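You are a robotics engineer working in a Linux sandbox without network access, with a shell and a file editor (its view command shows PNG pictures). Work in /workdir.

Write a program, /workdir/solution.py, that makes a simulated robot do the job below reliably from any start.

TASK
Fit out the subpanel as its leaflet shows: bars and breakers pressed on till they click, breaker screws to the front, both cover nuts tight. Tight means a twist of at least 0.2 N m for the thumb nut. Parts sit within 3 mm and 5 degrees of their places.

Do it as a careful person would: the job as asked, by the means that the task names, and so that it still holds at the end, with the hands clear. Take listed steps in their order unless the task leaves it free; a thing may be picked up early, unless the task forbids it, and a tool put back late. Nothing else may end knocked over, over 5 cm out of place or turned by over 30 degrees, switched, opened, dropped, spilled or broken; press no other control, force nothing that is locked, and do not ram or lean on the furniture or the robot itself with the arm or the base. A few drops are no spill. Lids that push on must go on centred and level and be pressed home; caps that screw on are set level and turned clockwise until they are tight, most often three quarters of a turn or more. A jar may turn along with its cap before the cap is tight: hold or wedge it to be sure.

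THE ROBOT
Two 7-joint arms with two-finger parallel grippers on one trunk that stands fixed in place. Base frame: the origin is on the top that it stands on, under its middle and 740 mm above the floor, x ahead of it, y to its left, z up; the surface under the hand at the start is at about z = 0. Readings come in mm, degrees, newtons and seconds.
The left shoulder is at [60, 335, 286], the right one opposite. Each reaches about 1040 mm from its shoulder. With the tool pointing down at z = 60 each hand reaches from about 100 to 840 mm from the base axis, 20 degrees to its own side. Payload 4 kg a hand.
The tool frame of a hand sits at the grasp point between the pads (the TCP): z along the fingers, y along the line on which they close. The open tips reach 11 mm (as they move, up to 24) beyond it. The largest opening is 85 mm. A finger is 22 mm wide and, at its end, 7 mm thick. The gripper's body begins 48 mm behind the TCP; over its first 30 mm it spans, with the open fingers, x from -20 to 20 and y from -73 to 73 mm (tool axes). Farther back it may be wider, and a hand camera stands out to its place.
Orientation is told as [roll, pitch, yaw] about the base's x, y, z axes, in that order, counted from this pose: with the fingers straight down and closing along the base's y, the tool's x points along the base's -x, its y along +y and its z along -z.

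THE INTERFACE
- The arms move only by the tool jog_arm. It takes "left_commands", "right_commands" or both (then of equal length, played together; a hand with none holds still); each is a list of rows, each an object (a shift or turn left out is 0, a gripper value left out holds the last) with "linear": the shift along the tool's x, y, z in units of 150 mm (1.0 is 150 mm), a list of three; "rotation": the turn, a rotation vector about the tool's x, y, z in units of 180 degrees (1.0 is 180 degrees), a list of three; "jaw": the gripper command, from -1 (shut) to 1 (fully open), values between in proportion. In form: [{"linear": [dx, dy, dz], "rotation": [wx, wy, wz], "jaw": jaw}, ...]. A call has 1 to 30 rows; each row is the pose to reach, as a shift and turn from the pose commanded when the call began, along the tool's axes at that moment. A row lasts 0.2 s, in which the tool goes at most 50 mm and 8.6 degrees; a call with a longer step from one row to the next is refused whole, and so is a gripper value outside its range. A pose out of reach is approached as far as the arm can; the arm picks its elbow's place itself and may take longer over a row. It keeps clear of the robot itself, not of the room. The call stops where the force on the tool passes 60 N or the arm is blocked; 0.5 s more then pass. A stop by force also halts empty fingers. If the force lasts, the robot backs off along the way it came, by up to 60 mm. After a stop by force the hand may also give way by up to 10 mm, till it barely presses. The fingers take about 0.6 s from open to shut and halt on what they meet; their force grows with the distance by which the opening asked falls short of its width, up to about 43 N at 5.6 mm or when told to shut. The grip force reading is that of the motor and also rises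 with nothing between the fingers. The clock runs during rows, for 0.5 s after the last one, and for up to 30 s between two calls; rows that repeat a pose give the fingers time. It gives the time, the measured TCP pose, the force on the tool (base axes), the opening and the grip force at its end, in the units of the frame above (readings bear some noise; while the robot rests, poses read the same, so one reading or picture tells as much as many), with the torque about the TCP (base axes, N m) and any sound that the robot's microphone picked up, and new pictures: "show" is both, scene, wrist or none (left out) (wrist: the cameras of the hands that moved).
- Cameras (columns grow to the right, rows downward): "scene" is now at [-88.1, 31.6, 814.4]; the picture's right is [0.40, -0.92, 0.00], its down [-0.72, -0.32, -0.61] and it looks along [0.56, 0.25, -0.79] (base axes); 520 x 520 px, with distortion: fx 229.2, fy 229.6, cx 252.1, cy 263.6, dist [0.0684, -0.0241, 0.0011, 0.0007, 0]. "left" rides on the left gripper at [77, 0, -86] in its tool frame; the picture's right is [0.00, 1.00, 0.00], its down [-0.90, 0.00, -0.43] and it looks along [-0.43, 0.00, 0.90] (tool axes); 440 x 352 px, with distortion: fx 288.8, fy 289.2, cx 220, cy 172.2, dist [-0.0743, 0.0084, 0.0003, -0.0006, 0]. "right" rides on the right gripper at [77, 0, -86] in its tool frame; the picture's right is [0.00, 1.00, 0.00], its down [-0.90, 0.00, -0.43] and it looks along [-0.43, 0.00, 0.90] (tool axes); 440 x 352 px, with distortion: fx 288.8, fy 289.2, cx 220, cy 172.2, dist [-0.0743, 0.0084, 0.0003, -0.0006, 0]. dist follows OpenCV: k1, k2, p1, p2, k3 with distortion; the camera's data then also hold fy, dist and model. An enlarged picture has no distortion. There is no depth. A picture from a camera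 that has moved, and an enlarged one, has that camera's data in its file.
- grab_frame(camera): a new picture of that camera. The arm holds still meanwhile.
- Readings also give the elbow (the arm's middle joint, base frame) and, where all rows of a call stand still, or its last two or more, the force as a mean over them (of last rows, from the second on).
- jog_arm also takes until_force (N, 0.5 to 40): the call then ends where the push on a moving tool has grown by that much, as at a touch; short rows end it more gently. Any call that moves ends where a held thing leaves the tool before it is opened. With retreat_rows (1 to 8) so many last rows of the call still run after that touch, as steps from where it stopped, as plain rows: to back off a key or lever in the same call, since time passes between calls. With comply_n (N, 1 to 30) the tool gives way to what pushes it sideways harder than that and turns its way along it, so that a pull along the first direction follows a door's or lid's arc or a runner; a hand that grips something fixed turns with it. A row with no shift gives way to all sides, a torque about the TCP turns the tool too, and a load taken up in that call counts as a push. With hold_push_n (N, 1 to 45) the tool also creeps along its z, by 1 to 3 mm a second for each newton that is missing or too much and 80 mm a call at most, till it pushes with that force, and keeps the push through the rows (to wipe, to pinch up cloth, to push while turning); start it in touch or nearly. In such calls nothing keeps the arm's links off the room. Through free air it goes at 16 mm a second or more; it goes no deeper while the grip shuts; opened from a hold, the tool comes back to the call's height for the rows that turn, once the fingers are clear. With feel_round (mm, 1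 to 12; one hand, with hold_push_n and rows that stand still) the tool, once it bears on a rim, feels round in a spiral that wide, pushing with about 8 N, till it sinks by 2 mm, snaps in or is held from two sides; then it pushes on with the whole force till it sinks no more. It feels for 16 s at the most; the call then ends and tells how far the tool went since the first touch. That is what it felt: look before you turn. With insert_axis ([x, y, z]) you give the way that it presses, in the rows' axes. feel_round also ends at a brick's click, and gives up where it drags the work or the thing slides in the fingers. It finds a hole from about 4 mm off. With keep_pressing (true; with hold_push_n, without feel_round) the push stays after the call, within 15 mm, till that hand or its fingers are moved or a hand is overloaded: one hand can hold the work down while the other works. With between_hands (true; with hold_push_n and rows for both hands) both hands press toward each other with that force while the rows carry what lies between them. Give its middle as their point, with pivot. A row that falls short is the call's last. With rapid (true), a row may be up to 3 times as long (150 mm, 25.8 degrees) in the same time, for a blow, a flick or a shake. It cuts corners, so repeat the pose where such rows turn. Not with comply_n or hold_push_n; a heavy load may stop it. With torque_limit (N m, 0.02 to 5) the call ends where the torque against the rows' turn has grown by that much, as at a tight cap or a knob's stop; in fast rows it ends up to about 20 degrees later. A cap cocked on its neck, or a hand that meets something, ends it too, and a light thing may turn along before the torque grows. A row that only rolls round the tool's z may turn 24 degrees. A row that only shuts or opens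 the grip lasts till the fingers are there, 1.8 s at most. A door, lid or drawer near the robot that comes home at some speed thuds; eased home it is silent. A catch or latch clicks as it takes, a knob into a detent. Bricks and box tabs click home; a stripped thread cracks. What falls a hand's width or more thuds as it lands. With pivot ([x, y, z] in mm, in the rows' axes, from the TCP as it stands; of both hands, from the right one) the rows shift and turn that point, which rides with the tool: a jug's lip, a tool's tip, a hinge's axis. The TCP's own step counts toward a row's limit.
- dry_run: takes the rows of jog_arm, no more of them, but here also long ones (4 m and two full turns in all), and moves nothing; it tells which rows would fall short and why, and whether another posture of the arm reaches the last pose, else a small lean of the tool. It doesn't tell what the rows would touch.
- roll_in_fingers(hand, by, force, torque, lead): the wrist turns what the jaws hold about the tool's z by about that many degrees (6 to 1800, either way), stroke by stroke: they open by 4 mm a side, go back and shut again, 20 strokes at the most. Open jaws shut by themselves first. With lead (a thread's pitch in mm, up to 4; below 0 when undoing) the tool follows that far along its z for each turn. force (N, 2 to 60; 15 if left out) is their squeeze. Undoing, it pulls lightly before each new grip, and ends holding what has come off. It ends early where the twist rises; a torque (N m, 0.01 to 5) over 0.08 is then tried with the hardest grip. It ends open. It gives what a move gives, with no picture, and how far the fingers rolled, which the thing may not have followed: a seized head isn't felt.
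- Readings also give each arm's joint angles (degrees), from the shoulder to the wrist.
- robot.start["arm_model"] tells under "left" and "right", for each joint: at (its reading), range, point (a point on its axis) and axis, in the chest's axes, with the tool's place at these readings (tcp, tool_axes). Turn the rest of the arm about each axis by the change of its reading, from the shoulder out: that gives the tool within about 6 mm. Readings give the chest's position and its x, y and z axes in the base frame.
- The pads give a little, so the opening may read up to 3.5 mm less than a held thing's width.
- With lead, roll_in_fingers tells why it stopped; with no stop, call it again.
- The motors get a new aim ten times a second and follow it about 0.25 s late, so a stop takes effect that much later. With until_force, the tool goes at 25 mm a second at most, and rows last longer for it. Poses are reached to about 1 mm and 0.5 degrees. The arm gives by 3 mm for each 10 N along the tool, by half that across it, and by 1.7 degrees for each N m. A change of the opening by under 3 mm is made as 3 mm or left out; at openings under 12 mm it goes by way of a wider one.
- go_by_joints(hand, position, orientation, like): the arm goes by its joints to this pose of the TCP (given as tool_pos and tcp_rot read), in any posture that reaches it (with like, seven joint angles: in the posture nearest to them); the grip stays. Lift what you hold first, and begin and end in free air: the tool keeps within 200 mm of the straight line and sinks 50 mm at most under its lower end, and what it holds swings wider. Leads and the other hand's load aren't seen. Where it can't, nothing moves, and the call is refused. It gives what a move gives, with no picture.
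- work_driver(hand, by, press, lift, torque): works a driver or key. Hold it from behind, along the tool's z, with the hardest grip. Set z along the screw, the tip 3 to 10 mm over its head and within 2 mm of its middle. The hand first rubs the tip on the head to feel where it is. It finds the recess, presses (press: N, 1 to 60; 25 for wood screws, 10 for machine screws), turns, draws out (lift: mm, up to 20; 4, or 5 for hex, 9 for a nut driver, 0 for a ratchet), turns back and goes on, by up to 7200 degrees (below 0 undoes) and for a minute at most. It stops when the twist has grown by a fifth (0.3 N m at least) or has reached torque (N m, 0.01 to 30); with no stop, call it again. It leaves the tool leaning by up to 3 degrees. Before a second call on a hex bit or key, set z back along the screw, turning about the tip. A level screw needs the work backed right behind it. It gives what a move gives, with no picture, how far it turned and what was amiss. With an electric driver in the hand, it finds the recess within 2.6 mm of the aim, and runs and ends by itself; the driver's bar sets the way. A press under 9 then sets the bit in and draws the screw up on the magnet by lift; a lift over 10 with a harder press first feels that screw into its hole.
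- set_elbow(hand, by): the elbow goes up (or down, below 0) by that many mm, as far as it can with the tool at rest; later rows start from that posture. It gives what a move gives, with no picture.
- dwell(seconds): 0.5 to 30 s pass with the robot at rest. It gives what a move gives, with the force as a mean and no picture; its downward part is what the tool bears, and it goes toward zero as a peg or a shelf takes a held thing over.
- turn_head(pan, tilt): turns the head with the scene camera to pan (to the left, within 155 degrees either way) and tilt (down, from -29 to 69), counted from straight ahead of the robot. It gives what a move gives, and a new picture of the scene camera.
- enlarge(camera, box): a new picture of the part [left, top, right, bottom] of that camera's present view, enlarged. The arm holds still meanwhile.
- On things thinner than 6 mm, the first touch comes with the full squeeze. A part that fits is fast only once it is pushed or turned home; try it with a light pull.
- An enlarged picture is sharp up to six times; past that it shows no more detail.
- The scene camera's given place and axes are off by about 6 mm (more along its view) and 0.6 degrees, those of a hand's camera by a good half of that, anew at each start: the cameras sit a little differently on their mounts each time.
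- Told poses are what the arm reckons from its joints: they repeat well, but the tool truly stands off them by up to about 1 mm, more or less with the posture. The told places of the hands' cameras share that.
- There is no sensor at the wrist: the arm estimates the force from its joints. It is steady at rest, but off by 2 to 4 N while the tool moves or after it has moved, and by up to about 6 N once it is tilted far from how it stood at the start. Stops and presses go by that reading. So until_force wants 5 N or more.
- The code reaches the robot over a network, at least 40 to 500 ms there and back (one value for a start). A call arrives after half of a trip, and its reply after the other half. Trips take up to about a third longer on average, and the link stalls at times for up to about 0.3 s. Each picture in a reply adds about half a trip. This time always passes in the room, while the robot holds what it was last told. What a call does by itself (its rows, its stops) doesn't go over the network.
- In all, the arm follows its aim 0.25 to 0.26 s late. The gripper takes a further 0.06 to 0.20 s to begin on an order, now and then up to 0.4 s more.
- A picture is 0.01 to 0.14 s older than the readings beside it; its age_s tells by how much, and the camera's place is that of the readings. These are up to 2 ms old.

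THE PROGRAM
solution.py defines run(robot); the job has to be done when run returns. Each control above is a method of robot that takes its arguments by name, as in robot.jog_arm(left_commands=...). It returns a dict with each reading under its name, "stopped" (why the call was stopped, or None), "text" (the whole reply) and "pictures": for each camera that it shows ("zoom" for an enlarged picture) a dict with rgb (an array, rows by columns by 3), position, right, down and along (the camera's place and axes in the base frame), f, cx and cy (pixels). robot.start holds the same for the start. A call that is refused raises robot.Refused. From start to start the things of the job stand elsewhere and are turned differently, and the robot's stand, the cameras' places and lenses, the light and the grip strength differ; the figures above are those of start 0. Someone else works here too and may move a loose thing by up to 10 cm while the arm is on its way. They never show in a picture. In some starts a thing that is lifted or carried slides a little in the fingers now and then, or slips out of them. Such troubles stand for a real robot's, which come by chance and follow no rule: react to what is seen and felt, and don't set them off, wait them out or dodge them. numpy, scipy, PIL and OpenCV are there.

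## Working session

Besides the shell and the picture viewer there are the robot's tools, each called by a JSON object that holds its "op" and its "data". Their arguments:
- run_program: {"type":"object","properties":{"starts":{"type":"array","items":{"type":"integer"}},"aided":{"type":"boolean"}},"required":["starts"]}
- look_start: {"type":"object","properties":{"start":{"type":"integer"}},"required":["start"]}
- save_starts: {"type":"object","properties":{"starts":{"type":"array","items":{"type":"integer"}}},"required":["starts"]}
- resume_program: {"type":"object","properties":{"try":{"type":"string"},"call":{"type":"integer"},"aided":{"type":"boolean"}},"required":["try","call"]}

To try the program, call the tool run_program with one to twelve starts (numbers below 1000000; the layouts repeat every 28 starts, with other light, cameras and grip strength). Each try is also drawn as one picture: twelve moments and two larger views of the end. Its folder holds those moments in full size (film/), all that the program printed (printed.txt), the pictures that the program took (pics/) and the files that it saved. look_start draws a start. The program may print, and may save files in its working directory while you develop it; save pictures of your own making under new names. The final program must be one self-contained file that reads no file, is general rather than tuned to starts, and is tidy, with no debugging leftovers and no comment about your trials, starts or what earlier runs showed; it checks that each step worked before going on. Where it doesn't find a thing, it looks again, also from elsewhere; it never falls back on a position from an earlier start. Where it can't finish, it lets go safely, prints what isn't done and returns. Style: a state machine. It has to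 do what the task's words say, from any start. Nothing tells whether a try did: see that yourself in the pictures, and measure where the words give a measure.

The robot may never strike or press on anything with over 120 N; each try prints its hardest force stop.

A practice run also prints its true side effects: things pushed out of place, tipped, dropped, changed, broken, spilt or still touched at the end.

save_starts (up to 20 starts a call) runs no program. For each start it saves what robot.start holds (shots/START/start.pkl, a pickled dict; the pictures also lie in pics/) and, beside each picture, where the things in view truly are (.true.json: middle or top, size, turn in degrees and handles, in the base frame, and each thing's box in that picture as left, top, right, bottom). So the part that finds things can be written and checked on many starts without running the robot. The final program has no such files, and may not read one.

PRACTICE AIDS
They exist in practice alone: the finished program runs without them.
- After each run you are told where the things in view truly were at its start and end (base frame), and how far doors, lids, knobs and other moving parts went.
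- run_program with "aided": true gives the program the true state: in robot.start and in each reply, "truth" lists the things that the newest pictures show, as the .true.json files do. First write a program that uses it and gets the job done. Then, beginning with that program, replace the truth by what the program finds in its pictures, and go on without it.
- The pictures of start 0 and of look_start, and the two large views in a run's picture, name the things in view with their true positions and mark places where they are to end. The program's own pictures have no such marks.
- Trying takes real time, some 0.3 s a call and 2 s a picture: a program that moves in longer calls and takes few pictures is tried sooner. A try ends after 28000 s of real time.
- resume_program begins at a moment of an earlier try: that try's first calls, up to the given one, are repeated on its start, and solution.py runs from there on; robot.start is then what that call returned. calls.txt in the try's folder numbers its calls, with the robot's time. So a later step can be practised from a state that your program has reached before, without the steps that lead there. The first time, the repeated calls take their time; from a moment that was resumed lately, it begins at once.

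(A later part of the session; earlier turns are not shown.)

```bash
cd /workdir; cat dev/p5.py
```

```text
# ---------------------------------------------------------------- planning

FAR = 10.0            # gaps are told up to this size
TIGHT = 2.2           # least gap that a grasp may leave to other things
GONE, SEEN, SURE, FIRM = 0.33, 0.46, 0.56, 0.68  # how well a part matches a picture
LEAFLET_SLOPE = 0.33  # how far a standing leaflet leans back for each mm of height

# lean: most that the hand may lean when it fits the part; aside: most that it may hold it off its middle;
# entry: height over the seat where the guides begin; guided: height below which it is surely between them;
# rest: height where it comes to rest without turning; push: the hardest that it is pressed
Fitting = namedtuple('Fitting', 'lean aside entry guided rest push clicks')
FITTING = {'grommet': Fitting(31, 6, 28, 22, 0, 45, False), 'bar': Fitting(21, 12, 9, 6, 0, 51, True),
           'breaker': Fitting(31, 5, 9.6, 5.5, 0, 51, True), 'cover': Fitting(51, 3, 16.4, 6, 0, 12, False),
           'nut': Fitting(4, 2, 11.1, 8.6, 6, 8, False)}
Move = namedtuple('Move', 'purpose part grasp width opening goal')


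def grip_sites(kind):
    """Where pads can close on a part: direction, width, the faces' half length, bottom and top, and a handicap."""
    if kind == 'grommet':
        return [(0, 12.9, 15.9, 0, 27, 0), (90, 31.9, 6.4, 0, 27, 1)]
    if kind == 'nut':
        return [(turn, 25.6, 1, 0, 16, 0) for turn in range(0, 180, 30)]
    if kind == 'cover':
        return [(0, 21.5, 1, 9.5, 23.5, 0), (-30, 21.5, 1, 9.5, 23.5, 0.9), (30, 21.5, 1, 9.5, 23.5, 0.9)]
    if FAMILY[kind] == 'bar':
        return [(0, 15.2, 55, 0, 13.1, 0), (0, 8.8, 48, 13.1, 22.1, 2)]
    half = SHAPES[kind].high[0, 0]
    corner, across = np.degrees(np.arctan2(half, 21.95)), 2 * np.hypot(half, 21.95)
    return [(0, 43.9, half, 41, 58, 0), (90, 2 * half, 30, 28, 58, 2),
            (corner, across, 1, 41, 58, 3), (-corner, across, 1, 41, 58, 3)]


@lru_cache(None)
def grasps(kind):
    """All grasps on a kind of part, the best first: the tool's pose in the part's frame, and what tells them apart."""
    rows, origin = [], pose((0, 28 if kind == 'cover' else 0, 0))
    for turn, width, half, bottom, top, handicap in grip_sites(kind):
        face = np.stack(np.meshgrid(np.linspace(-half, half, int(half) + 2), np.linspace(bottom, top, 14)), -1).reshape(-1, 2)
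        offsets = np.arange(-5, 6) * 9.0 if half > 20 else np.arange(-12, 12.1, 2)
        rises = (2.5, 11) if top - bottom > 25 else (2.5,)
        for tilt, offset, rise in product(range(-70, 71, 5), offsets, rises):
            s, c = np.sin(np.radians(tilt)), np.cos(np.radians(tilt))
            tip = np.array([offset + 9 * s, bottom + rise + 11 * abs(s)])
            touch = face[(np.abs((face - tip) @ (c, s)) < 10) & ((face - tip) @ (s, -c) < -0.5)]
            spread = np.sqrt(touch.var(0).sum()) if len(touch) > 3 else 0
            if spread < 2.3 or (half < 2 and abs(offset) > 6):
                continue
            aside = abs(touch[:, 0].mean()) + (half < 2) * abs(offset)
            cost = handicap + 0.03 * abs(tilt) + 0.05 * max(-tilt, 0) + 0.15 * aside - 0.7 * min(spread, 6) - 0.02 * rise
            for flip in (0, 180):
                tool = origin @ flat(0, 0, turn + flip) @ pose((tip[0], 0, tip[1]), stance(0, (0, -tilt)))
                direct = handicap < 1 and aside <= FITTING[FAMILY[kind]].aside
                rows += [(cost + (play < 7), tool @ pose((0, 0, -tip_of(width))), width, play, direct) for play in (7, 4)]
    cost, tool, width, play, direct = (np.array(column) for column in zip(*sorted(rows, key=lambda row: row[0])))
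    return SimpleNamespace(cost=cost, tool=tool, width=width, play=play, direct=direct)


@lru_cache(None)
def hand_points(width, opening):
    """Points over the gripper, its camera and the wrist, in the tool's frame, with the tips as far out as at a width."""
    tip, half, points = tip_of(width), opening / 2, []
    depths = [0, 5, 5.6, 36, 40, 46, 54, tip + 68, tip + 95]
    for depth in [0, 2.5, 5.6, *np.arange(9, 55, 4), *np.arange(60, tip + 95, 7)]:
        wide = np.interp(depth, depths, [11, 11, 11, 11.5, 12.5, 14, 15.5, 20, 20])
        outer = np.interp(depth, depths, [*half + np.array([7.5, 7.5, 13, 14.5, 18, 30, 35]), max(68, half + 31), 62])
        back = wide - 3.5 * (5 < depth < 38)
        inner = half * (depth < tip + 48)
        ring = [(x, outer) for x in (-back, -back / 2, 0, back / 2, back)] + [(0, inner)]
        ring += [(x, y) for x in (-wide, wide) for y in np.arange(inner, outer - 2 * (back < wide), 7.4)]
        points += [(x, side * y, tip - depth) for x, y in ring for side in (-1, 1)]
    for z in np.arange(-85, -330, -14):
        radius = 41 if z > -135 else 49
        points += [(radius * np.cos(a), radius * np.sin(a), z) for a in np.arange(20) * np.pi / 10]
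    for xs, y, zs in (((-56, -38), 18, (-77, -119)), ((58, 99), 24, (-78, -119)), ((40, 79), 46, (-138, -165))):
        points += product(np.linspace(*xs, 3), np.linspace(-y, y, 5), np.linspace(*zs, 5))
    return np.array(points, np.float32)


def outline(shape):
    """Points along the edges of a shape's solids."""
    return shape.points[::2].astype(np.float32)


def placed(poses, points):
    poses = np.asarray(poses, np.float32).reshape(-1, 4, 4)
    return points @ poses[:, :3, :3].transpose(0, 2, 1) + poses[:, None, :3, 3]


def gaps(clouds, things):
    """The least distance from each cloud of points to each thing."""
    owner, _ = low_enough = np.nonzero(clouds[..., 2] < 100)
    points, result = clouds[low_enough], np.full((len(clouds), len(things)), FAR)
    for k, (shape, T) in enumerate(things):
        bounds = apply(T, shape.corners(FAR)).astype(np.float32)
        near = np.flatnonzero((points[:, 0] > bounds[:, 0].min()) & (points[:, 0] < bounds[:, 0].max()))
        near = near[((points[near] > bounds.min(0)) & (points[near] < bounds.max(0))).all(1)]
        local, distance = apply(inv(T), points[near]), np.full(len(near), FAR)
        for low, high in zip(shape.low, shape.high):
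            if (high - low).min() > 0.6:
                distance = np.minimum(distance, np.linalg.norm(local - local.clip(low, high), axis=1))
        np.minimum.at(result[:, k], owner[near], distance)
    return result


def strain(poses):
    """How hard tool poses are on the arm: 0 is easy, infinite is out of reach."""
    wrist = poses[..., :3, 3] - 309.5 * poses[..., :3, 2] - SHOULDER
    distance = np.linalg.norm(wrist, axis=-1)
    x, z = poses[..., :3, 0], poses[..., :3, 2]
    level = x[..., :2] + z[..., :2] * (x[..., 2] / np.maximum(1 - z[..., 2], 0.1))[..., None]
    way = poses[..., :2, 3] - SHOULDER[:2]
    spin = np.abs(wrap(np.degrees(np.arctan2(level[..., 1], level[..., 0]) - np.arctan2(way[..., 1], way[..., 0]))))
    cost = np.maximum(distance - 700, 0) / 10 + np.maximum(285 - distance, 0) / 10 + spin / 120
    return np.where((distance > 262) & (distance < 723) & (spin < 145) & (z[..., 2] < -0.3), cost, np.inf)


def hull_shape():
    """The box as things outside it have to mind it: solid, with its studs and the lugs that hold it down."""
    s = Shape()
    s.block((-165, 165), (-90, 90), (0, RIM), UNKNOWN, edges=None)
    s.block((-184, 184), (-75, 75), (0, 5), UNKNOWN, edges=None)
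    for x in (-147, 147):
        s.disc(x, 45, 4, (0, 70), UNKNOWN, 0)
    return s


class World:
    """What is known to stand on the table, and the plans that follow from it."""

    HULL = hull_shape()

    def __init__(self, box):
        self.box, self.loose, self.fitted, self.avoid = box, [], [], []
        self.leaflet_foot = np.full(len(TABLE_X), -1e3)

    def things(self, *but):
        """All that a picture can show."""
        return [(SHAPES['box'], self.box)] + self.fitted + [(p.shape, p.pose) for p in self.loose if p not in but]

    def in_box(self, points, margin=0):
        return (np.abs(apply(inv(self.box), points)[..., :2]) < (165 + margin, 90 + margin)).all(-1)

    def confirm(self, view, part):
        """Measures a part anew, or forgets it if it has gone; tells whether it was seen."""
        others = self.things(part)
        in_sight = appearance(view, part.shape, part.pose, others)[1]
        if in_sight < 0.55:
            return False
        seen = identify(view, part.kind, part.pose, others, part.slack)
        found = seen.score > (SEEN if seen.kind == part.kind and in_sight > 0.75 else FIRM)
        if found:
            part.kind, part.pose = seen.kind, seen.pose
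        if found or in_sight > 0.75:
            part.score = seen.score
        if part.score < GONE:
            self.loose.remove(part)
        return found

    def possible(self, kind, T):
        """Whether the fixed things leave room for a part at a pose."""
        part = Part(kind, T)
        fixed = [(SHAPES['box'] if self.in_box(part.middle, -9) else self.HULL, self.box)] + self.fitted
        return gaps(part.core(0.85) + (0, 0, 5), fixed).min() > 0

    def rivals(self, part):
        """The known loose parts that stand where this one would."""
        return list(compress(self.loose, gaps(part.core(0.7), [(p.shape, p.pose) for p in self.loose])[0] <= 0))

    def discover(self, view, kind, needed, fallen):
        """Looks for the parts of a kind that aren't firmly known; of two in one place the better seen stays."""
        firm = [p for p in self.loose if p.score > FIRM]
        lacking = needed - sum(p.kind == kind for p in firm)
        known, closed = self.things(*(p for p in self.loose if p not in firm)), [(self.HULL, self.box)] * (not fallen)
        guesses = [guess for pattern in patterns(kind, fallen) if lacking > 0
                   for guess in pattern.search(view, lacking + 2, known, closed, lambda g: self.possible(kind, g[1]))]
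        for _, T in sorted(guesses, key=lambda guess: -guess[0]):
            rivals = self.rivals(Part(kind, T))
            if any(p.score > FIRM + 0.07 for p in rivals):
                continue
            seen = identify(view, kind, T, self.things(*rivals))
            part = Part(seen.kind, seen.pose, seen.score)
            rivals = self.rivals(part)
            better = seen.score > max([FIRM if self.in_box(part.middle) else SURE] + [p.score for p in rivals])
            if better and seen.in_sight > 0.85 and self.possible(part.kind, part.pose):
                self.loose = [p for p in self.loose if p not in rivals] + [part]
                for rival in (p for p in rivals if p.kind == part.kind):
                    rival.pose, rival.score, self.loose[-1] = part.pose, part.score, rival

    def take_in(self, view, needed, fallen=False):
        """Brings what is known up to date with a view; needed counts the loose parts by kind."""
        for part in list(self.loose):
            self.confirm(view, part)
        for kind in sorted(needed, key=lambda k: -np.ptp(SHAPES[k].corners(), axis=0).prod()):
            self.discover(view, kind, needed[kind], fallen)
        ranked = sorted(self.loose, key=lambda p: -p.score)
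        self.loose = [p for k, p in enumerate(ranked) if sum(q.kind == p.kind for q in ranked[:k]) < needed[p.kind]]

    def note_leaflets(self, views):
        self.leaflet_foot = np.max([leaflet_foot(view, self.things()) for view in views], 0)
        for part in self.loose:
            x, y, _ = apply(part.pose, part.shape.corners()).T
            self.leaflet_foot[(TABLE_X > x.min()) & (TABLE_X < x.max()) & (self.leaflet_foot > y.min())] = y.min()

    def leaflet_gap(self, clouds):
        foot = self.leaflet_foot[((clouds[..., 0] - TABLE_X[0]) / 2).astype(int).clip(0, len(TABLE_X) - 1)]
        return (clouds[..., 1] - foot + LEAFLET_SLOPE * clouds[..., 2]).min(-1) - 3

    def room(self, clouds, others, inside=False):
        """The gap from each cloud to all that is fixed, and to each of some loose parts."""
        fixed = [(SHAPES['box'] if inside else self.HULL, self.box)] + self.fitted
        table = gaps(clouds, fixed + [(p.shape, p.pose) for p in others])
        least = np.minimum(table[:, :len(fixed)].min(1), self.leaflet_gap(clouds))
        return np.where(clouds[..., 2].min(1) > 1.2, least, 0), table[:, len(fixed):]

    def hand_room(self, tools, widths, openings, others, inside=False):
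        fixed, loose = np.zeros(len(tools)), np.zeros((len(tools), len(others)))
        for width, opening in set(zip(widths, openings)):
            chosen = np.flatnonzero((widths == width) & (openings == opening))
            for rows in np.array_split(chosen, len(chosen) // 300 + 1):
                fixed[rows], loose[rows] = self.room(placed(tools[rows], hand_points(width, opening)), others, inside)
        return fixed, loose

    def outward(self, point):
        """The level direction that leads away from the box's nearest wall."""
        local = apply(inv(self.box), point)[:2]
        axis = np.argmax(np.abs(local) - (165, 90))
        return self.box[:3, axis] * np.sign(local[axis])

    def escape(self, part):
        """The sideways shift that a part needs before it can rise past the box and all that juts out from it."""
        if self.in_box(part.middle, 3):
            return np.zeros(3)
        sweep = placed([raised(part.pose, z) for z in range(10, 60, 8)], outline(part.shape))
        gap = gaps(sweep.reshape(1, -1, 3), [(self.HULL, self.box)] + self.fitted).min()
        return self.outward(part.middle) * (7 if gap < 0.5 else max(3 - gap, 0))

    def seated(self, kind, seat, grasp):
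        """Of the poses in which a part sits right, the one that asks least spin of the hand."""
        goal, period = self.box @ seat, PERIOD.get(kind, 360)
        spin = spin_and_lean(goal @ grasp)[0]
        return goal @ flat(0, 0, wrap(spin, period) - spin)

    def can_fit(self, kind, seat, tools, widths, least=1.3):
        """Which grasps let the hand take a part right into its seat and open there."""
        ends = np.array([self.seated(kind, seat, tool) @ tool for tool in tools])
        upright = -ends[:, 2, 2] > np.cos(np.radians(FITTING[FAMILY[kind]].lean + 6 * (least < 1)))
        able = upright & np.isfinite(strain(ends) + strain(raised(ends, 70)))
        for play in (0, 4.5):
            able[able] = self.hand_room(ends[able], widths[able], widths[able] + 2 * play, [], True)[0] >= least
        return able

    def direct_grasps(self, kind, seat):
        table = grasps(kind)
        able = table.direct & (-table.tool[:, 2, 2] > np.cos(np.radians(FITTING[FAMILY[kind]].lean)))
        able[able] = self.can_fit(kind, seat, table.tool[able], table.width[able])
        return able

    def pick_options(self, part, allowed=None):
        """Grasps that the arm can reach and the fixed things leave free: index, cost, gap to each other loose part."""
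        table, others = grasps(part.kind), [p for p in self.loose if p is not part]
        tools = part.pose @ table.tool
        cost = table.cost + np.maximum(strain(tools), strain(raised(tools, 90 - tools[:, 2, 3].min().clip(20, 50))))
        for failed in part.failed:
            cost += 3 * (np.abs(table.tool - failed)[:, :3, :3].max((1, 2)) < 0.2)
        able = np.isfinite(cost) & (np.abs(tools[:, 2, 1]) < 0.45) & (True if allowed is None else allowed)
        index = np.flatnonzero(able)[np.argsort(cost[able])][:1500]
        width, opening = table.width[index], table.width[index] + 2 * table.play[index]
        inside, escape = self.in_box(part.middle, 3), self.escape(part)
        fixed, loose = self.hand_room(tools[index], width, opening, others, inside)
        if escape.any():
            loose = np.minimum(loose, self.hand_room(pose(escape) @ tools[index], width, width, others)[1])
        free = fixed >= TIGHT
        cost = cost[index] + 12 / np.minimum(fixed, loose.min(1, initial=FAR)).clip(TIGHT, FAR)
        order = np.flatnonzero(free)[np.argsort(cost[free])]
        return index[order], cost[order], loose[order], others

    def move(self, purpose, part, index, goal):
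        table = grasps(part.kind)
        return Move(purpose, part, table.tool[index], table.width[index], table.width[index] + 2 * table.play[index], goal)

    def free_places(self, part):
        """Upright poses beside the box where a part has room and a plain grasp on it is free, with a cost for each."""
        others, table = [p for p in self.loose if p is not part], grasps(part.kind)
        spots = [(x, y) for x in range(-200, 271, 18) for y in range(-135, 217, 18) if abs(x) > 180 or abs(y) > 105]
        places = np.array([self.box @ flat(x, y, yaw) for x, y in spots for yaw in (0, -45, 45, -90, 90)])
        for spot in self.avoid:
            places = places[np.linalg.norm(places[:, :2, 3] - spot[:2], axis=1) > 45]
        plain = np.flatnonzero(table.direct & (table.play == 7) & (table.tool[:, 0, 0] > 0.99))[0]
        tools = places @ table.tool[plain]
        cost = np.maximum(strain(tools), strain(raised(tools, 60)))
        places, cost = places[np.isfinite(cost)], cost[np.isfinite(cost)]
        for points in (outline(part.shape) + (0, 0, 2), apply(table.tool[plain], hand_points(table.width[plain], table.width[plain] + 14))):
            fixed, loose = self.room(placed(places, points.astype(np.float32)), others)
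            gap = np.minimum(fixed, loose.min(1, initial=FAR))
            places, cost = places[gap > 5], cost[gap > 5] + 20 / gap[gap > 5]
        return places, cost + np.abs(wrap(np.degrees(np.arctan2(places[:, 1, 0], places[:, 0, 0])) - yaw_of(self.box))) / 60

    def put_down(self, part, grasp, width, places, cost):
        """The best of some places to set down a part that is held so, or None."""
        tools, others = places @ grasp, [p for p in self.loose if p is not part]
        cost = cost + np.maximum(strain(tools), strain(raised(tools, 80)))
        index = np.flatnonzero(np.isfinite(cost))
        widths = np.full(len(index), width)
        fixed, loose = self.hand_room(tools[index], widths, widths + 12, others)
        gap = np.minimum(fixed, loose.min(1, initial=FAR))
        index, gap = index[gap > 3], gap[gap > 3]
        return places[index[np.argmin(cost[index] + 20 / gap)]] if len(index) else None

    def restage(self, part, away_from=None):
        """A move that stands a part where it can be grasped well, or out of another part's way."""
        index, _, loose, _ = self.pick_options(part)
        index, table, tried = index[loose.min(1, initial=FAR) >= TIGHT], grasps(part.kind), []
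        if not len(index):
            return None
        places, cost = self.free_places(part)
        if away_from is None:
            cost = cost + np.linalg.norm(places[:, :3, 3] - part.middle, axis=1) / 250
        else:
            cost = cost - np.linalg.norm(places[:, :3, 3] - away_from.middle, axis=1).clip(0, 330) / 40
        for k in index:
            if len(tried) < 12 and all(np.abs(table.tool[k] - tool)[:3, :3].max() > 0.15 for tool in tried):
                tried.append(table.tool[k])
                goal = self.put_down(part, table.tool[k], table.width[k], places, cost)
                if goal is not None:
                    return self.move('set down', part, k, goal)
        return None

    def drag_options(self, part):
        """Ways to draw a low part away from the box with shut fingers: tool poses, shift, gap to each other loose part."""
        others, way = [p for p in self.loose if p is not part], self.outward(part.middle)
        gap = gaps(placed(part.pose, outline(part.shape) + (0, 0, 8)), [(self.HULL, self.box)]).min()
        middle = np.abs(apply(inv(self.box), part.middle)[:2]) - (165, 90)
        shift = way * max(54 - middle.max(), 12 - gap, 8)
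        top = apply(part.pose, part.shape.corners())[:, 2].max()
        along = np.cross((0, 0, 1), way)
        spots = [part.middle + along * u + way * v for u in (0, -10, 10, -20, 20, -30, 30) for v in (0, 3, 6)]
        tools = np.array([pose((x, y, top + tip_of(0)), stance(spin)) for x, y, _ in spots
                          for spin in np.degrees(np.arctan2(way[1], way[0])) + np.array([0, 180])])
        tools = tools[np.isfinite(strain(tools) + strain(raised(tools, 70)))]
        steps = [pose(shift * k) for k in np.linspace(0, 1, 5)]
        hands = np.concatenate([placed(step @ tools, hand_points(0, 0)) for step in steps], 1)
        fixed, loose = self.room(hands, others)
        body = np.concatenate([placed(step @ part.pose, outline(part.shape)) for step in steps[1:]], 1)
        loose = np.minimum(loose, gaps(body, [(p.shape, p.pose) for p in others]))
        return tools[fixed >= TIGHT], shift, loose[fixed >= TIGHT], others

    def make_way(self, part, wanted, depth=3):
        """A move that helps a part that can't be grasped: one that takes a neighbour off, or draws it from the wall."""
        _, cost, loose, others = self.pick_options(part)
        if not len(cost) and FAMILY[part.kind] in ('bar', 'grommet', 'nut') and not self.in_box(part.middle):
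            tools, shift, loose, others = self.drag_options(part)
            cost, free = np.arange(len(tools)) / 20, loose.min(1, initial=FAR) >= TIGHT
            if free.any():
                return Move('drag', part, inv(part.pose) @ tools[free][0], 0, 0, pose(shift) @ part.pose)
        blocked = loose < TIGHT
        for pattern in list(dict.fromkeys(map(tuple, blocked[np.argsort(cost + 10 * blocked.sum(1))])))[:4]:
            for blocker in (p for p, in_way in zip(others, pattern) if in_way and p.kind != 'cover' and p is not wanted):
                move = self.restage(blocker, wanted) or (depth > 1 and self.make_way(blocker, wanted, depth - 1))
                if move:
                    return move
        return None

    def plan(self, kind, seat):
        """The next move toward fitting a part of some kind, or None."""
        parts = sorted((p for p in self.loose if p.kind == kind), key=lambda p: np.linalg.norm(p.middle - SHOULDER))
        direct, table = self.direct_grasps(kind, seat), grasps(kind)
        for part in parts:
            index, _, loose, _ = self.pick_options(part, direct)
            for k in index[loose.min(1, initial=FAR) >= TIGHT][:1]:
                return self.move('fit', part, k, self.seated(kind, seat, table.tool[k]))
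        moves = chain((self.restage(p) for p in parts if kind != 'cover'), (self.make_way(p, p) for p in parts))
        return next(filter(None, moves), None)
```

```bash
cd /workdir; cat dev/p6.py; cat dev/d1.py; cat dev/build.sh
```

```text
# ---------------------------------------------------------------- the job

CLEAR = 93.0   # height above all that stands on the table or in the box
PATIENCE = 45  # effort allowed for one step: a choice counts one, a trouble three

# Where the camera looks, from how far, and the hand's spin and tilt
LOOKOUTS = [((480, 320, 0), 340, 0, 25), ((260, 260, 0), 420, 0, 0), ((660, 300, 0), 340, 0, 25),
            ((800, 250, 0), 350, 0, 25), ((960, 260, 0), 350, 0, 40)]
CLOSE_LOOKOUTS = [((x, y, 0), 250, 0, tilt) for y in (385, 160)
                  for x, tilt in ((400, 15), (530, 25), (660, 25), (780, 25), (890, 35), (990, 52))]
SIDE_LOOKOUTS = [((x, 330, 0), 280, 70, 0) for x in (400, 550, 700)] + [((250, 330, 0), 330, 0, -10)]
SIDES_OF_BOX = [(300, 80, 0), (290, 0, 45), (250, 0, 0), (290, -60, 0)]

# How a part may have moved in the fingers: shifts and turns about the pads, in the tool's axes
SLIDES = [pose(at) for at in ((0, 0, 5), (0, 0, 10), (6, 0, 0), (-6, 0, 0))]
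SLIDES += [pose(turn=turn) for turn in ((0, 10, 0), (0, -10, 0), (0, 22, 0), (0, -22, 0), (0, 0, 20), (0, 0, -20))]
IN_HAND = (4, 1.5, 4, 1.5, 4, 1.5)
NUDGES = [(0, 0, 0), (0, 0, 0), (1.3, 0, 0), (-1.3, 0, 0), (0, 1.3, 0), (0, -1.3, 0)]


class Job:
    """The state machine: each state is a method that returns the next one."""

    def __init__(self, robot):
        self.arm, self.world, self.steps = Arm(robot), None, leaflet()
        self.move = self.held = self.goal = self.lost_at = None
        self.checked, self.effort, self.attempt, self.dropped = [], 0, 0, False

    def run(self):
        state = self.prepare
        while state:
            try:
                state = state()
            except Trouble as trouble:
                print(f'Trouble in {state.__name__}: {trouble}')
                self.effort += 3
                state = self.recover if self.effort < PATIENCE else self.give_up if self.effort < PATIENCE + 12 else None
        print('Not done: ' + ', '.join(kind for kind, _ in self.steps) if self.steps else 'The subpanel is fitted out.')

    # ------------------------------------------------------------ helpers

    def above(self, T, mind_leaflets=True):
        """The pose over T in which the hand and its load pass over everything."""
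        cloud = hand_points(0, FULL_OPENING)
        if self.held is not None:
            cloud = np.vstack([cloud, apply(self.held, self.move.part.shape.corners())])
        T = raised(T, max(CLEAR - apply(T, cloud)[:, 2].min(), 0))
        if self.world and mind_leaflets:
            T = pose((0, max(4 - self.world.leaflet_gap(apply(T, cloud)), 0), 0)) @ T
        return T

    def rise(self):
        top = self.above(self.arm.aim, False)
        if top[2, 3] > self.arm.aim[2, 3] + 3:
            self.arm.go(top, step=20)

    def travel(self, target, opening=None):
        """Takes the hand over everything to the pose above a target."""
        arm, end = self.arm, self.above(target, False)
        self.rise()
        path = [self.above(T) for T in arm.line(arm.aim, end, 35)[:-1]]
        for _ in range(2):
            arm.go(*path, end, opening=opening)
            if np.abs(arm.tool - end)[:3, 3].max() < 4 and np.abs(turn_of(inv(end) @ arm.tool)).max() < 3:
                return
            arm.aim, path = arm.tool, []
        raise Trouble('the arm fell short of its aim')

    def gaze(self, point, distance, spin, tilt, points=None):
        self.travel(self.arm.gazing(np.asarray(point, float), distance, spin, tilt), FULL_OPENING)
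        self.arm.call('dwell', seconds=0.5)
        return self.arm.look(points)

    def needed(self):
        return Counter(kind for kind, _ in self.steps)

    def missing(self):
        return self.needed() - Counter(part.kind for part in self.world.loose)

    def measure_held(self, view, slides=()):
        """Finds how the part sits in the fingers."""
        arm, move = self.arm, self.move
        pads = arm.tool @ pose((0, 0, tip_of(move.width) - 7))
        starts = [pads @ slide @ inv(pads) @ arm.tool @ self.held for slide in (np.eye(4), *slides)]
        first, *others = (measure(view, move.part.kind, T, self.world.things(), IN_HAND, frame=pads) for T in starts)
        seen = max([first._replace(score=first.score + 0.05)] + others, key=lambda s: s.score)
        if seen.score > GONE:
            self.held = inv(arm.tool) @ seen.pose

    def holds(self):
        return self.held is not None and abs(self.arm.opening - self.move.width) < 6

    def let_go(self, play):
        """Eases off, opens the fingers a little and tells where that left the part."""
        arm = self.arm
        arm.go(arm.tool)
        left_at, self.held = arm.tool @ self.held, None
        arm.grip(self.move.width + 2 * play)
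        return left_at

    def step_done(self):
        self.world.fitted.append((self.move.part.shape, self.world.box @ self.steps.pop(0)[1]))
        self.effort = 0
        return self.choose

    # ------------------------------------------------------------ finding things

    def prepare(self):
        self.arm.park_right_arm()
        self.arm.unwind()
        return self.find_box

    def find_box(self):
        """Finds the box, and uses it to learn how the camera sits on the hand."""
        for lookout in [((560, 250, 0), 400, 0, 25)] + LOOKOUTS:
            view = self.gaze(*lookout)
            for _, box in Pattern('box').search(view, 1)[:1]:
                middle, corners = apply(box, (0, 0, 20)), apply(box, SHAPES['box'].corners(5))
                result = calibrate([self.gaze(middle, *side, corners) for side in SIDES_OF_BOX], box)
                if result:
                    self.arm.mount, self.world = result[0], World(result[1])
                    return self.survey
        raise Trouble("the box wasn't found")

    def survey(self):
        views = [self.gaze(*lookout) for lookout in LOOKOUTS]
        for view in views:
            self.world.take_in(view, self.needed())
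        self.world.note_leaflets(views)
        return self.search

    def search(self):
        """Looks from more and more places till every part that is still needed has been found."""
        lookouts = SIDE_LOOKOUTS + CLOSE_LOOKOUTS
        if self.lost_at is not None:
            lookouts = sorted(LOOKOUTS + lookouts, key=lambda lookout: np.linalg.norm(lookout[0] - self.lost_at) - lookout[1])
        for lookout in lookouts:
            if self.missing():
                self.world.take_in(self.gaze(*lookout), self.needed(), self.dropped)
        self.checked, self.dropped = [], bool(self.missing())
        return self.choose

    # ------------------------------------------------------------ picking up

    def choose(self):
        self.effort += 1
        if not self.steps or self.effort > PATIENCE:
            return self.finish
        self.move = self.world.plan(*self.steps[0])
        if self.move is None:
            self.effort += 12
            self.lost_at = self.world.box[:3, 3]
            raise Trouble(f'no {self.steps[0][0]} was found that can be grasped')
        if self.move.part not in self.checked:
            return self.inspect
        self.checked = []
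        return self.drag if self.move.purpose == 'drag' else self.grasp

    def inspect(self):
        """Looks at the chosen part and its neighbours from close by."""
        part, world = self.move.part, self.world
        self.travel(part.pose @ self.move.grasp, FULL_OPENING)
        missing, self.lost_at = self.missing(), part.middle
        world.take_in(self.arm.look(apply(part.pose, part.shape.corners(50))), self.needed())
        self.checked.append(part)
        return self.search if self.missing() - missing else self.choose

    def grasp(self):
        arm, move, part = self.arm, self.move, self.move.part
        target, pads = part.pose @ move.grasp, (0, 0, tip_of(move.width))
        self.travel(target, move.opening)
        arm.trim(self.above(target, False), pads, 0.9)
        if arm.shift((0, 0, target[2, 3] - arm.tool[2, 3]), 5, touch=8) and arm.tool[2, 3] > target[2, 3] + 2:
            part.failed.append(move.grasp)
            raise Trouble(f'the fingers met something on the way to the {part.kind}')
        arm.trim(target, pads, 0.9)
        view = arm.look(apply(part.pose, part.shape.corners(6)))
        seen = measure(view, part.kind, part.pose, self.world.things(part), part.slack)
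        if seen.in_sight > 0.25:
            moved = np.linalg.norm(apply(seen.pose @ move.grasp, pads) - apply(target, pads))
            if seen.score < GONE or moved > 3:
                raise Trouble(f'the {part.kind} has moved')
            part.pose = seen.pose
        self.held = inv(arm.tool) @ part.pose
        arm.grip(0)
        if not self.holds():
            self.held = None
            part.failed.append(move.grasp)
            raise Trouble(f'the fingers missed the {part.kind}')
        self.world.loose.remove(part)
        return self.carry

    def drag(self):
        """Draws a part away from the wall under the finger tips."""
        arm, move, part = self.arm, self.move, self.move.part
        start = part.pose @ move.grasp
        self.travel(start, 0)
        arm.go(raised(start, -5), step=4, touch=6)
        if abs(arm.tool[2, 3] - start[2, 3]) > 3.5:
            raise Trouble(f'the finger tips missed the {part.kind}')
        arm.shift((0, 0, -2.5), 3)
        arm.shift((move.goal - part.pose)[:3, 3], 2)
        part.pose = move.goal
        return self.choose

    def carry(self):
        arm, move = self.arm, self.move
        escape, self.attempt = self.world.escape(move.part), 0
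        arm.shift((0, 0, 2), 2)
        if escape.any():
            arm.shift(escape, 2)
        self.travel(move.goal @ inv(self.held))
        self.measure_held(arm.look(apply(arm.tool @ self.held, move.part.shape.corners(15))), SLIDES)
        if not self.holds():
            raise Trouble(f'the {move.part.kind} has slipped')
        return self.align if move.purpose == 'fit' else self.set_down

    # ------------------------------------------------------------ putting down and fitting

    def set_down(self):
        """Stands the part on a free place of the table."""
        arm, world, move, part = self.arm, self.world, self.move, self.move.part
        wanted = move.goal if move.purpose == 'set down' else part.pose
        goal = None
        if part.kind != 'cover':
            places, cost = world.free_places(part)
            cost += np.linalg.norm((places - wanted)[:, :2], axis=(1, 2)) / 20
            goal = world.put_down(part, inv(self.held), move.width, places, cost)
        goal = wanted if goal is None else goal
        target = goal @ inv(self.held)
        self.travel(target)
        arm.go(raised(target, -4), step=4, touch=6)
        if arm.tool[2, 3] > target[2, 3] + 5 and self.effort < PATIENCE:
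            world.avoid.append(goal[:3, 3])
            raise Trouble(f'the {part.kind} met something on its way down')
        self.let_go(6)
        part.pose, part.failed = goal, []
        world.loose.append(part)
        return self.choose if self.effort < PATIENCE else self.give_up

    def align(self):
        """Holds the part just over its seat, and measures both in one picture."""
        arm, world, part = self.arm, self.world, self.move.part
        (kind, seat), fitting = self.steps[0], FITTING[FAMILY[part.kind]]
        if not world.can_fit(kind, seat, inv(self.held)[None], np.array([self.move.width]), 0.5)[0]:
            raise Trouble(f'the {kind} sits badly in the fingers')
        goal = world.seated(kind, seat, inv(self.held))
        aside = pose(-4 * world.box[:3, 0] * (kind in CAPS))
        hover = aside @ raised(goal @ inv(self.held), fitting.entry + 5)
        if not self.attempt:
            self.travel(hover)
        if arm.go(hover, step=5, touch=8):
            arm.shift((0, 0, 3), 3)
        view = arm.look(np.vstack([apply(arm.tool @ self.held, part.shape.corners(8)), apply(goal, part.shape.corners(22))]))
        self.measure_held(view, SLIDES * bool(self.attempt))
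        others = world.things()[1:] + [(part.shape, arm.tool @ self.held)]
        box, support = fit(SHAPES['box'], world.box, [view], others, (2, 2, 0.4, 0.15, 0.15, 0.15), (2.5, 1.5, 1, 0.7),
                           pose(goal[:3, 3]))
        self.goal = pose(NUDGES[self.attempt]) @ (box @ inv(world.box) if support > 0.4 else np.eye(4)) @ goal
        target = raised(self.goal @ inv(self.held), fitting.entry + 3)
        if not arm.go(target, step=3, touch=8):
            arm.trim(target, self.held[:3, 3], 0.45)
        return self.insert

    def insert(self):
        """Lowers the part into its guides and presses it home."""
        arm, kind = self.arm, self.move.part.kind
        fitting, unloaded, clicks = FITTING[FAMILY[kind]], arm.force[2], arm.clicks

        def height():
            return (arm.tool @ self.held - self.goal)[2, 3]

        def home():
            return arm.clicks > clicks if fitting.clicks else height() < fitting.rest + 1 and push > 0.3 * fitting.push

        arm.shift((0, 0, fitting.rest - height() - 3), 4, touch=8)
        for _ in range(12):
            push = arm.force[2] - unloaded
            limit = min(fitting.push, 51 if height() < fitting.guided else 18)
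            if home() or push > limit or height() < fitting.rest - 5:
                break
            depth = np.clip((limit + 4 - push) / 3.2, 1.5, 8)
            outward = unit((arm.tool[:3, 3] - SHOULDER) * (1, 1, 0))
            arm.shift(depth * (0.12 * outward - (0, 0, 1)), 2)
        if height() < fitting.rest + 2.5 and (home() or not fitting.clicks):
            return self.tighten if kind == 'nut' else self.release
        self.attempt += 1
        arm.go(arm.tool)
        arm.shift((0, 0, fitting.entry + 5 - height()), 4)
        if self.attempt == len(NUDGES) or not self.holds():
            raise Trouble(f"the {kind} won't go home")
        return self.align

    def release(self):
        self.let_go(4.5)
        self.rise()
        return self.step_done if FITTING[FAMILY[self.move.part.kind]].clicks else self.verify

    def tighten(self):
        """Turns the nut down its stud till the twist rises."""
        arm, fitting = self.arm, FITTING['nut']
        self.let_go(6)
        centred = pose(self.goal[:3, 3] + (0, 0, fitting.rest + 5 + tip_of(self.move.width)), stance(0))
        arm.go(centred, touch=8)
        arm.trim(centred, within=0.5)
        for _ in range(5):
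            stopped = arm.call('roll_in_fingers', hand='left', by=1800, force=15, lead=1.0, torque=0.45)
            arm.aim = arm.tool
            if stopped:
                break
        self.rise()
        arm.unwind()
        if not stopped or 'rose to the torque' not in stopped:
            raise Trouble("the nut didn't come tight")
        return self.verify

    def verify(self):
        """Checks in a picture that the part has stayed in its seat."""
        arm, part = self.arm, self.move.part
        self.travel(self.arm.aim, FULL_OPENING)
        view = arm.look(apply(self.goal, part.shape.corners(20)))
        seen = max((measure(view, part.kind, raised(self.goal, z), self.world.things(), (1, 1, 5, 2, 2, 2))
                    for z in (0, 5)), key=lambda s: s.score)
        if seen.score > SEEN and np.linalg.norm((seen.pose - self.goal)[:3, 3]) > 2.8:
            part.pose = seen.pose
            self.world.loose.append(part)
            raise Trouble(f"the {part.kind} isn't in its seat")
        return self.step_done

    # ------------------------------------------------------------ mending and ending

    def recover(self):
        """Gets clear, puts down what is held, and looks afresh."""
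        arm = self.arm
        arm.aim = arm.tool
        if self.held is not None and not self.holds():
            self.lost_at, self.held, self.dropped = (arm.tool @ self.held)[:3, 3] * (1, 1, 0), None, True
        self.rise()
        self.checked = []
        if self.held is not None:
            return self.set_down
        return self.search if self.world else self.find_box

    def give_up(self):
        self.arm.aim = self.arm.tool
        if self.holds():
            self.rise()
            return self.set_down
        self.held = None
        return self.finish

    def finish(self):
        """Takes the open hand up and away from the work."""
        self.rise()
        self.arm.go(raised(self.arm.aim, max(260 - self.arm.aim[2, 3], 0)), opening=FULL_OPENING)


def run(robot):
    Job(robot).run()


# ================================================================ development logging
import pickle, time as _time
np.set_printoptions(suppress=True,linewidth=220,precision=1)
T0=_time.time(); LOG=open('log.txt','w'); DEV=SimpleNamespace(n=0,state='',view=None,items=[],calls=0,t=0,job=None)
def L(*a): print(*a,file=LOG,flush=True)
def P(T): return f'{T[:3,3].round(1)}{turn_of(T).round(1)}'
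def KIND(s): return next((k for k in SHAPES if SHAPES[k] is s),'?')
def _flush():
    v=DEV.view
    if v is None: return
    k=1.5; im=cv2.resize(v.rgb.clip(0,255).astype(np.uint8),None,fx=k,fy=k,interpolation=cv2.INTER_CUBIC)
    for kind,T in DEV.items[-14:]:
        p=v.project(apply(T,SHAPES[kind].points)); d,_=cast([(SHAPES[kind],T)]+v.hand,v.origin,v.rays(p))
        for q in p[(d>np.linalg.norm(apply(T,SHAPES[kind].points)-v.origin,axis=1)-.5)&v.shows(p)]: cv2.circle(im,tuple(np.int32(((q+.5)*k-.5)*8)),5,(0,255,0),-1,cv2.LINE_AA,3)
    cv2.imwrite(v.name+'.jpg',im[...,::-1]); DEV.view=None
_look=Arm.look
def look(self,points=None):
    _flush(); v=_look(self,points); DEV.calls+=1; DEV.n+=1; v.name=f'v{DEV.n:03d}_{DEV.state}'; DEV.view,DEV.items=v,[]; j=DEV.job
    L(f'   look {v.name} f={v.focal:.0f} call {DEV.calls}')
    w=j.world
    pickle.dump(dict(view=v.__dict__|dict(hand=None,rgb=cv2.imencode('.png',v.rgb.astype(np.uint8))[1]),tool=self.tool,opening=self.opening,held=j.held,goal=j.goal,
       move=j.move and j.move._replace(part=(j.move.part.kind,j.move.part.pose))._asdict(),nsteps=len(j.steps),
       world=w and dict(box=w.box,loose=[(p.kind,p.pose,p.score) for p in w.loose],fitted=[(KIND(s),T) for s,T in w.fitted],foot=w.leaflet_foot)),open(v.name+'.pkl','wb'))
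    return v
Arm.look=look
_call=Arm.call
def call(self,name,**k):
    if _time.time()-T0>3300 or DEV.calls>1500: raise SystemExit('watchdog')
    r=_call(self,name,**k); DEV.calls+=1; y=self.reply; DEV.t=y['time']
    extra=' | '.join(l for l in y['text'].split('\n') if l.startswith(('heard','stops','fingers','strokes')) or 'short' in l)
    s,l=spin_and_lean(self.tool)
    L(f"   {DEV.calls} t={y['time']:.0f} {name[:4]}{len(k.get('left_commands',[])) or ''}{'T' if 'until_force' in k else ''} p={self.tool[:3,3]} s={s:.0f} l={l.round()} e={(self.tool-self.aim)[:3,3]} F={self.force} w={self.opening} g={y['left_gripper_force']}",(r or '')[:110] if r and 'as was asked' not in r else 'TOUCH' if r else '',extra[:200])
    return r
Arm.call=call
_confirm=World.confirm
def confirm(self,view,part):
    T,kind=part.pose,part.kind; DEV.last=None; r=_confirm(self,view,part)
    if DEV.last and (not r or DEV.state=='inspect' and part is DEV.job.move.part or np.abs(part.pose-T).max()>2.5 or kind!=part.kind):
        L(f'     confirm {kind} {T[:2,3]} -> {DEV.last.kind} score {DEV.last.score:.2f} sight {DEV.last.in_sight:.2f} moved {P(inv(T)@DEV.last.pose)}',r,'' if part in self.loose else 'REMOVED')
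    if r and view is DEV.view: DEV.items.append((part.kind,part.pose))
    return r
World.confirm=confirm
_take=World.take_in
def take_in(self,view,needed,fallen=False):
    old={p:(p.kind,p.pose) for p in self.loose}; t=_time.process_time(); _take(self,view,needed,fallen)
    D=lambda p:f'{p.kind} {p.pose[:3,3].round()} {yaw_of(p.pose):.0f} up{p.pose[2,2]:.1f} s{p.score:.2f}'
    new=[p for p in self.loose if p not in old or np.abs(p.pose-old[p][1]).max()>4]
    L(f'     take_in {view.name} {_time.process_time()-t:.1f}s fallen={fallen} new',[D(p) for p in new],'gone',[D(p) for p in old if p not in self.loose],'missing',dict(needed-Counter(p.kind for p in self.loose)))
    if view is DEV.view: DEV.items+=[(p.kind,p.pose) for p in new]
World.take_in=take_in
_measure=measure
def measure(view,kind,T,others,slack,**o):
    r=DEV.last=_measure(view,kind,T,others,slack,**o); DEV.all.append(r)
    if DEV.state in('grasp','verify'): L(f'     measure {kind} score {r.score:.2f} sight {r.in_sight:.2f} moved {P(inv(T)@r.pose)}'); DEV.items.append((kind,r.pose))
    return r
DEV.all=[]
_mh=Job.measure_held
def measure_held(self,view,slides=()):
    h=self.held; DEV.all=[]; _mh(self,view,slides)
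    L(f'     held {self.move.part.kind} change {P(inv(h)@self.held)} scores {[round(r.score,2) for r in DEV.all]} sight {DEV.all[0].in_sight:.2f}'); DEV.items.append((self.move.part.kind,self.arm.tool@self.held))
Job.measure_held=measure_held
_fit=fit
def fit(shape,T,*a,**k):
    r=_fit(shape,T,*a,**k)
    if shape is SHAPES['box']: L(f'     box support {r[1]:.2f} change {P(inv(T)@r[0])}'); DEV.items.append(('box',r[0]))
    return r
def _wrap(name):
    f=getattr(Job,name)
    def g(self):
        DEV.state,DEV.job=name,self; m=self.move
        L(f'{name} [{self.steps[0][0] if self.steps else ""} #{21-len(self.steps)}] t={DEV.t:.0f} effort={self.effort}')
        if name=='insert': L('     start',P(inv(self.goal)@self.arm.tool@self.held))
        try: r=f(self)
        except Trouble as e: L('  TROUBLE',e); print(f'[step {21-len(self.steps)} call {DEV.calls} view {DEV.n}]',end=' '); raise
        if name=='insert' and self.held is not None: L('     end',P(inv(self.goal)@self.arm.tool@self.held))
        if name=='find_box': L('     mount',P(self.arm.mount),'box',P(self.world.box))
        if name=='choose' and self.steps: m=self.move; s,l=spin_and_lean(m.part.pose@m.grasp); L(f'     plan {m.purpose} {m.part.kind} {m.part.pose[:3,3]} yaw {yaw_of(m.part.pose):.0f} w {m.width:.0f}/{m.opening:.0f} spin {s:.0f} lean {l} to {m.goal[:2,3]}')
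        return r
    g.__name__=name; setattr(Job,name,g)
for _n in 'prepare find_box survey search choose inspect grasp drag carry set_down align insert release tighten verify recover give_up finish'.split(): _wrap(_n)
def run(robot):
    t=_time.time(); DEV.calls=2
    try: Job(robot).run()
    finally: _flush(); print(f'robot time {DEV.t:.0f} real {_time.time()-t:.0f} cpu {_time.process_time():.0f} views {DEV.n} calls {DEV.calls}')
#!/bin/bash
# build.sh [extra dev files]: concatenates the parts into solution.py
cd /workdir/dev; cat p[0-9].py "$@" > ../solution.py; python -m py_compile ../solution.py && wc -l ../solution.py
```

```bash
cd /workdir; ls runs | tail -8; ls runs/019_start0 | head -20; grep -n "TROUBLE" runs/019_start*/log.txt | cut -c1-200 | head -60; cat dev/t18.py; cat dev/off.py; cat dev/ins.py; cat dev/sub.py
```

```text
015_start0
016_start0
017_start0
018_start0
019_start0
019_start1
019_start3
019_start4
calls.txt
film
film.png
log.txt
pics
printed.txt
solution.py
v001_find_box.jpg
v001_find_box.pkl
v002_find_box.jpg
v002_find_box.pkl
v003_find_box.jpg
v003_find_box.pkl
v004_find_box.jpg
v004_find_box.pkl
v005_find_box.jpg
v005_find_box.pkl
v006_survey.jpg
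v006_survey.pkl
v007_survey.jpg
runs/019_start0/log.txt:921:  TROUBLE stopped in row 12 (left hand): the arm was blocked (forearm on something outside); the commanded pose is now the measured one
runs/019_start0/log.txt:928:  TROUBLE stopped in row 2 (left hand): the arm was blocked (forearm on something outside); the commanded pose is now the measured one
runs/019_start0/log.txt:936:  TROUBLE the arm fell short of its aim
runs/019_start0/log.txt:944:  TROUBLE the arm fell short of its aim
runs/019_start0/log.txt:952:  TROUBLE the arm fell short of its aim
runs/019_start0/log.txt:960:  TROUBLE the arm fell short of its aim
runs/019_start0/log.txt:968:  TROUBLE the arm fell short of its aim
runs/019_start0/log.txt:976:  TROUBLE the arm fell short of its aim
runs/019_start0/log.txt:984:  TROUBLE the arm fell short of its aim
runs/019_start0/log.txt:992:  TROUBLE the arm fell short of its aim
runs/019_start0/log.txt:1000:  TROUBLE the arm fell short of its aim
runs/019_start0/log.txt:1008:  TROUBLE the arm fell short of its aim
runs/019_start1/log.txt:189:  TROUBLE the grommet sits badly in the fingers
runs/019_start1/log.txt:195:  TROUBLE the grommet met something on its way down
runs/019_start1/log.txt:201:  TROUBLE the grommet met something on its way down
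runs/019_start1/log.txt:207:  TROUBLE the grommet met something on its way down
runs/019_start1/log.txt:213:  TROUBLE the grommet met something on its way down
runs/019_start1/log.txt:219:  TROUBLE the grommet met something on its way down
runs/019_start1/log.txt:225:  TROUBLE the grommet met something on its way down
runs/019_start1/log.txt:231:  TROUBLE the grommet met something on its way down
runs/019_start1/log.txt:237:  TROUBLE the grommet met something on its way down
runs/019_start1/log.txt:243:  TROUBLE the grommet met something on its way down
runs/019_start1/log.txt:249:  TROUBLE the grommet met something on its way down
runs/019_start1/log.txt:255:  TROUBLE the grommet met something on its way down
runs/019_start1/log.txt:261:  TROUBLE the grommet met something on its way down
runs/019_start1/log.txt:267:  TROUBLE the grommet met something on its way down
runs/019_start1/log.txt:273:  TROUBLE the grommet met something on its way down
runs/019_start3/log.txt:200:  TROUBLE the fingers met something on the way to the neutral bar
runs/019_start3/log.txt:502:  TROUBLE the white sits badly in the fingers
runs/019_start3/log.txt:507:  TROUBLE the white met something on its way down
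runs/019_start3/log.txt:513:  TROUBLE the white met something on its way down
runs/019_start3/log.txt:519:  TROUBLE the white met something on its way down
runs/019_start3/log.txt:525:  TROUBLE the white met something on its way down
runs/019_start3/log.txt:531:  TROUBLE the white met something on its way down
runs/019_start3/log.txt:537:  TROUBLE the white met something on its way down
runs/019_start3/log.txt:543:  TROUBLE the white met something on its way down
runs/019_start3/log.txt:656:  TROUBLE stopped in row 6 (left hand): the held thing left the tool; the commanded pose is now the measured one
runs/019_start3/log.txt:664:  TROUBLE no white was found that can be grasped
runs/019_start3/log.txt:668:  TROUBLE no white was found that can be grasped
runs/019_start3/log.txt:672:  TROUBLE no white was found that can be grasped
runs/019_start4/log.txt:474:  TROUBLE the yellow sits badly in the fingers
runs/019_start4/log.txt:702:  TROUBLE the yellow sits badly in the fingers
runs/019_start4/log.txt:1043:  TROUBLE the nut sits badly in the fingers
runs/019_start4/log.txt:1075:  TROUBLE the nut sits badly in the fingers
runs/019_start4/log.txt:1106:  TROUBLE the nut sits badly in the fingers
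runs/019_start4/log.txt:1137:  TROUBLE the nut sits badly in the fingers
runs/019_start4/log.txt:1169:  TROUBLE the nut sits badly in the fingers
runs/019_start4/log.txt:1200:  TROUBLE the nut sits badly in the fingers
runs/019_start4/log.txt:1205:  TROUBLE the nut met something on its way down
runs/019_start4/log.txt:1211:  TROUBLE the nut met something on its way down
runs/019_start4/log.txt:1217:  TROUBLE the nut met something on its way down
runs/019_start4/log.txt:1223:  TROUBLE the nut met something on its way down
runs/019_start4/log.txt:1229:  TROUBLE the nut met something on its way down
from off import *
for f in sorted(sum((glob.glob(f'../runs/{a}/v*_carry.pkl') for a in sys.argv[1:]),[])):
    v=loadv(f); d=v.d; kind=d['move']['part'][0]; w=world_of(v); T0=d['tool']@d['held']; pads=d['tool']@pose((0,0,tip_of(d['move']['width'])-7))
    turn=1.5 if FAMILY[kind] in('bar','cover') else 0.25; out=[]
    for dz in (0,4,8,12):
        T,sup=fit(SHAPES[kind],raised(T0,-dz),[v],w.things(),(3,1.5,3,0.6,turn,0.6 if kind!='nut' else .1),(3,2,1.2,.8,.6),pads); D=inv(T0)@T
        out.append(f'{sup:.2f} {D[0,3]:4.1f} {D[1,3]:4.1f} {D[2,3]:5.1f} {np.abs(turn_of(D)).max():3.1f}')
    s=[float(o[:4]) for o in out]; b=int(np.argmax(np.array(s)+[.04,0,0,0]))
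    if b or max(s)<.6 or abs(float(out[0].split()[3]))>1.5 or kind=='nut': print(f[12:24],f'{kind:8.8s}',b,' | '.join(out))
import pickle,glob,sys,time,json
for _f in sorted(glob.glob('/workdir/dev/p[0-9].py')): exec(compile(open(_f).read(),_f,'exec'))
from lib import rpy2R
def hand_of(l):
    T=pose(l['left_tool_pos'],rpy2R(l['left_tcp_rot'])); w=l['left_width']/2
    s=Shape(); tip=24.3-0.94*(57.15-np.sqrt(57.15**2-(w-4.9)**2))
    for k in (-1,1):
        s.block((-13,13),(k*(w-2),k*(w+9)),(tip-40,tip+2),UNKNOWN,edges=None)
        s.block((-20,20),(k*(w-3),k*(w+35)),(tip-75,tip-33),UNKNOWN,edges=None)
    return [(s,T)]
def load(f,mount=np.eye(4)):
    d=pickle.load(open(f,'rb')); v=View(d['pic'],mount,hand_of(d['last'])); v.d=d; return v
def overlay(v,items,k=2):
    im=cv2.resize(v.rgb.clip(0,255).astype(np.uint8),None,fx=k,fy=k,interpolation=cv2.INTER_CUBIC)
    for shape,T in items:
        e=Edges(v,shape,T,[o for o in items if o[1] is not T]+v.hand)
        if len(e.points)<2: continue
        e.find(T,0.8)
        for p,w,m in zip(v.project(apply(T,e.points)),e.weight,e.misses(T)):
            c=(0,255,0) if (w>0 and abs(m)<0.45) else (255,0,0) if w>0 else (255,0,255)
            cv2.circle(im,tuple(np.int32(((p+.5)*k-.5)*8)),8,c,-1,cv2.LINE_AA,3)
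    return im[...,::-1].copy()
np.set_printoptions(suppress=True,linewidth=160,precision=2)
def loadv(f):
    if not f.endswith('.pkl'): f=glob.glob(f+'*.pkl')[0]
    d=pickle.load(open(f,'rb')); v=View.__new__(View); v.__dict__.update(d['view']); v.rgb=cv2.imdecode(v.rgb,1).astype(np.float32)
    v.hand=[(finger_shape(d['opening']),d['tool'])]; v.d=d; return v
def world_of(v):
    d=v.d['world']; w=World(d['box']); w.loose=[Part(*a) for a in d['loose']]; w.fitted=[(SHAPES[k],T) for k,T in d['fitted']]; w.leaflet_foot=d['foot']; return w
import sys,re
# ins.py rundir... : one line per insertion
for d in sys.argv[1:]:
    print('==',d); cur=None
    for l in open(d+'/log.txt'):
        if l.startswith('insert'): cur=[l.split(']')[0][8:]]; F=0; n=0; snap=''
        elif cur is not None:
            if l.strip().startswith('start'): cur.append(l.strip()[6:].split(']')[0]+']')
            elif l.strip().startswith('end'): print(*cur,'->',l.strip()[4:],f'Fmax {F:.0f} calls {n}',snap); cur=None
            elif 'F=[' in l: n+=1; F=max(F,float(re.search(r'F=\[([^\]]*)\]',l).group(1).split()[2])); snap+='snap' if 'heard' in l else ''
            elif 'TROUBLE' in l: print(*cur,l.strip()); cur=None
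def sub(f,*pairs):
    s=open(f).read()
    for a,b in pairs:
        assert s.count(a)==1,(f,a,s.count(a))
        s=s.replace(a,b)
    open(f,'w').write(s)
```

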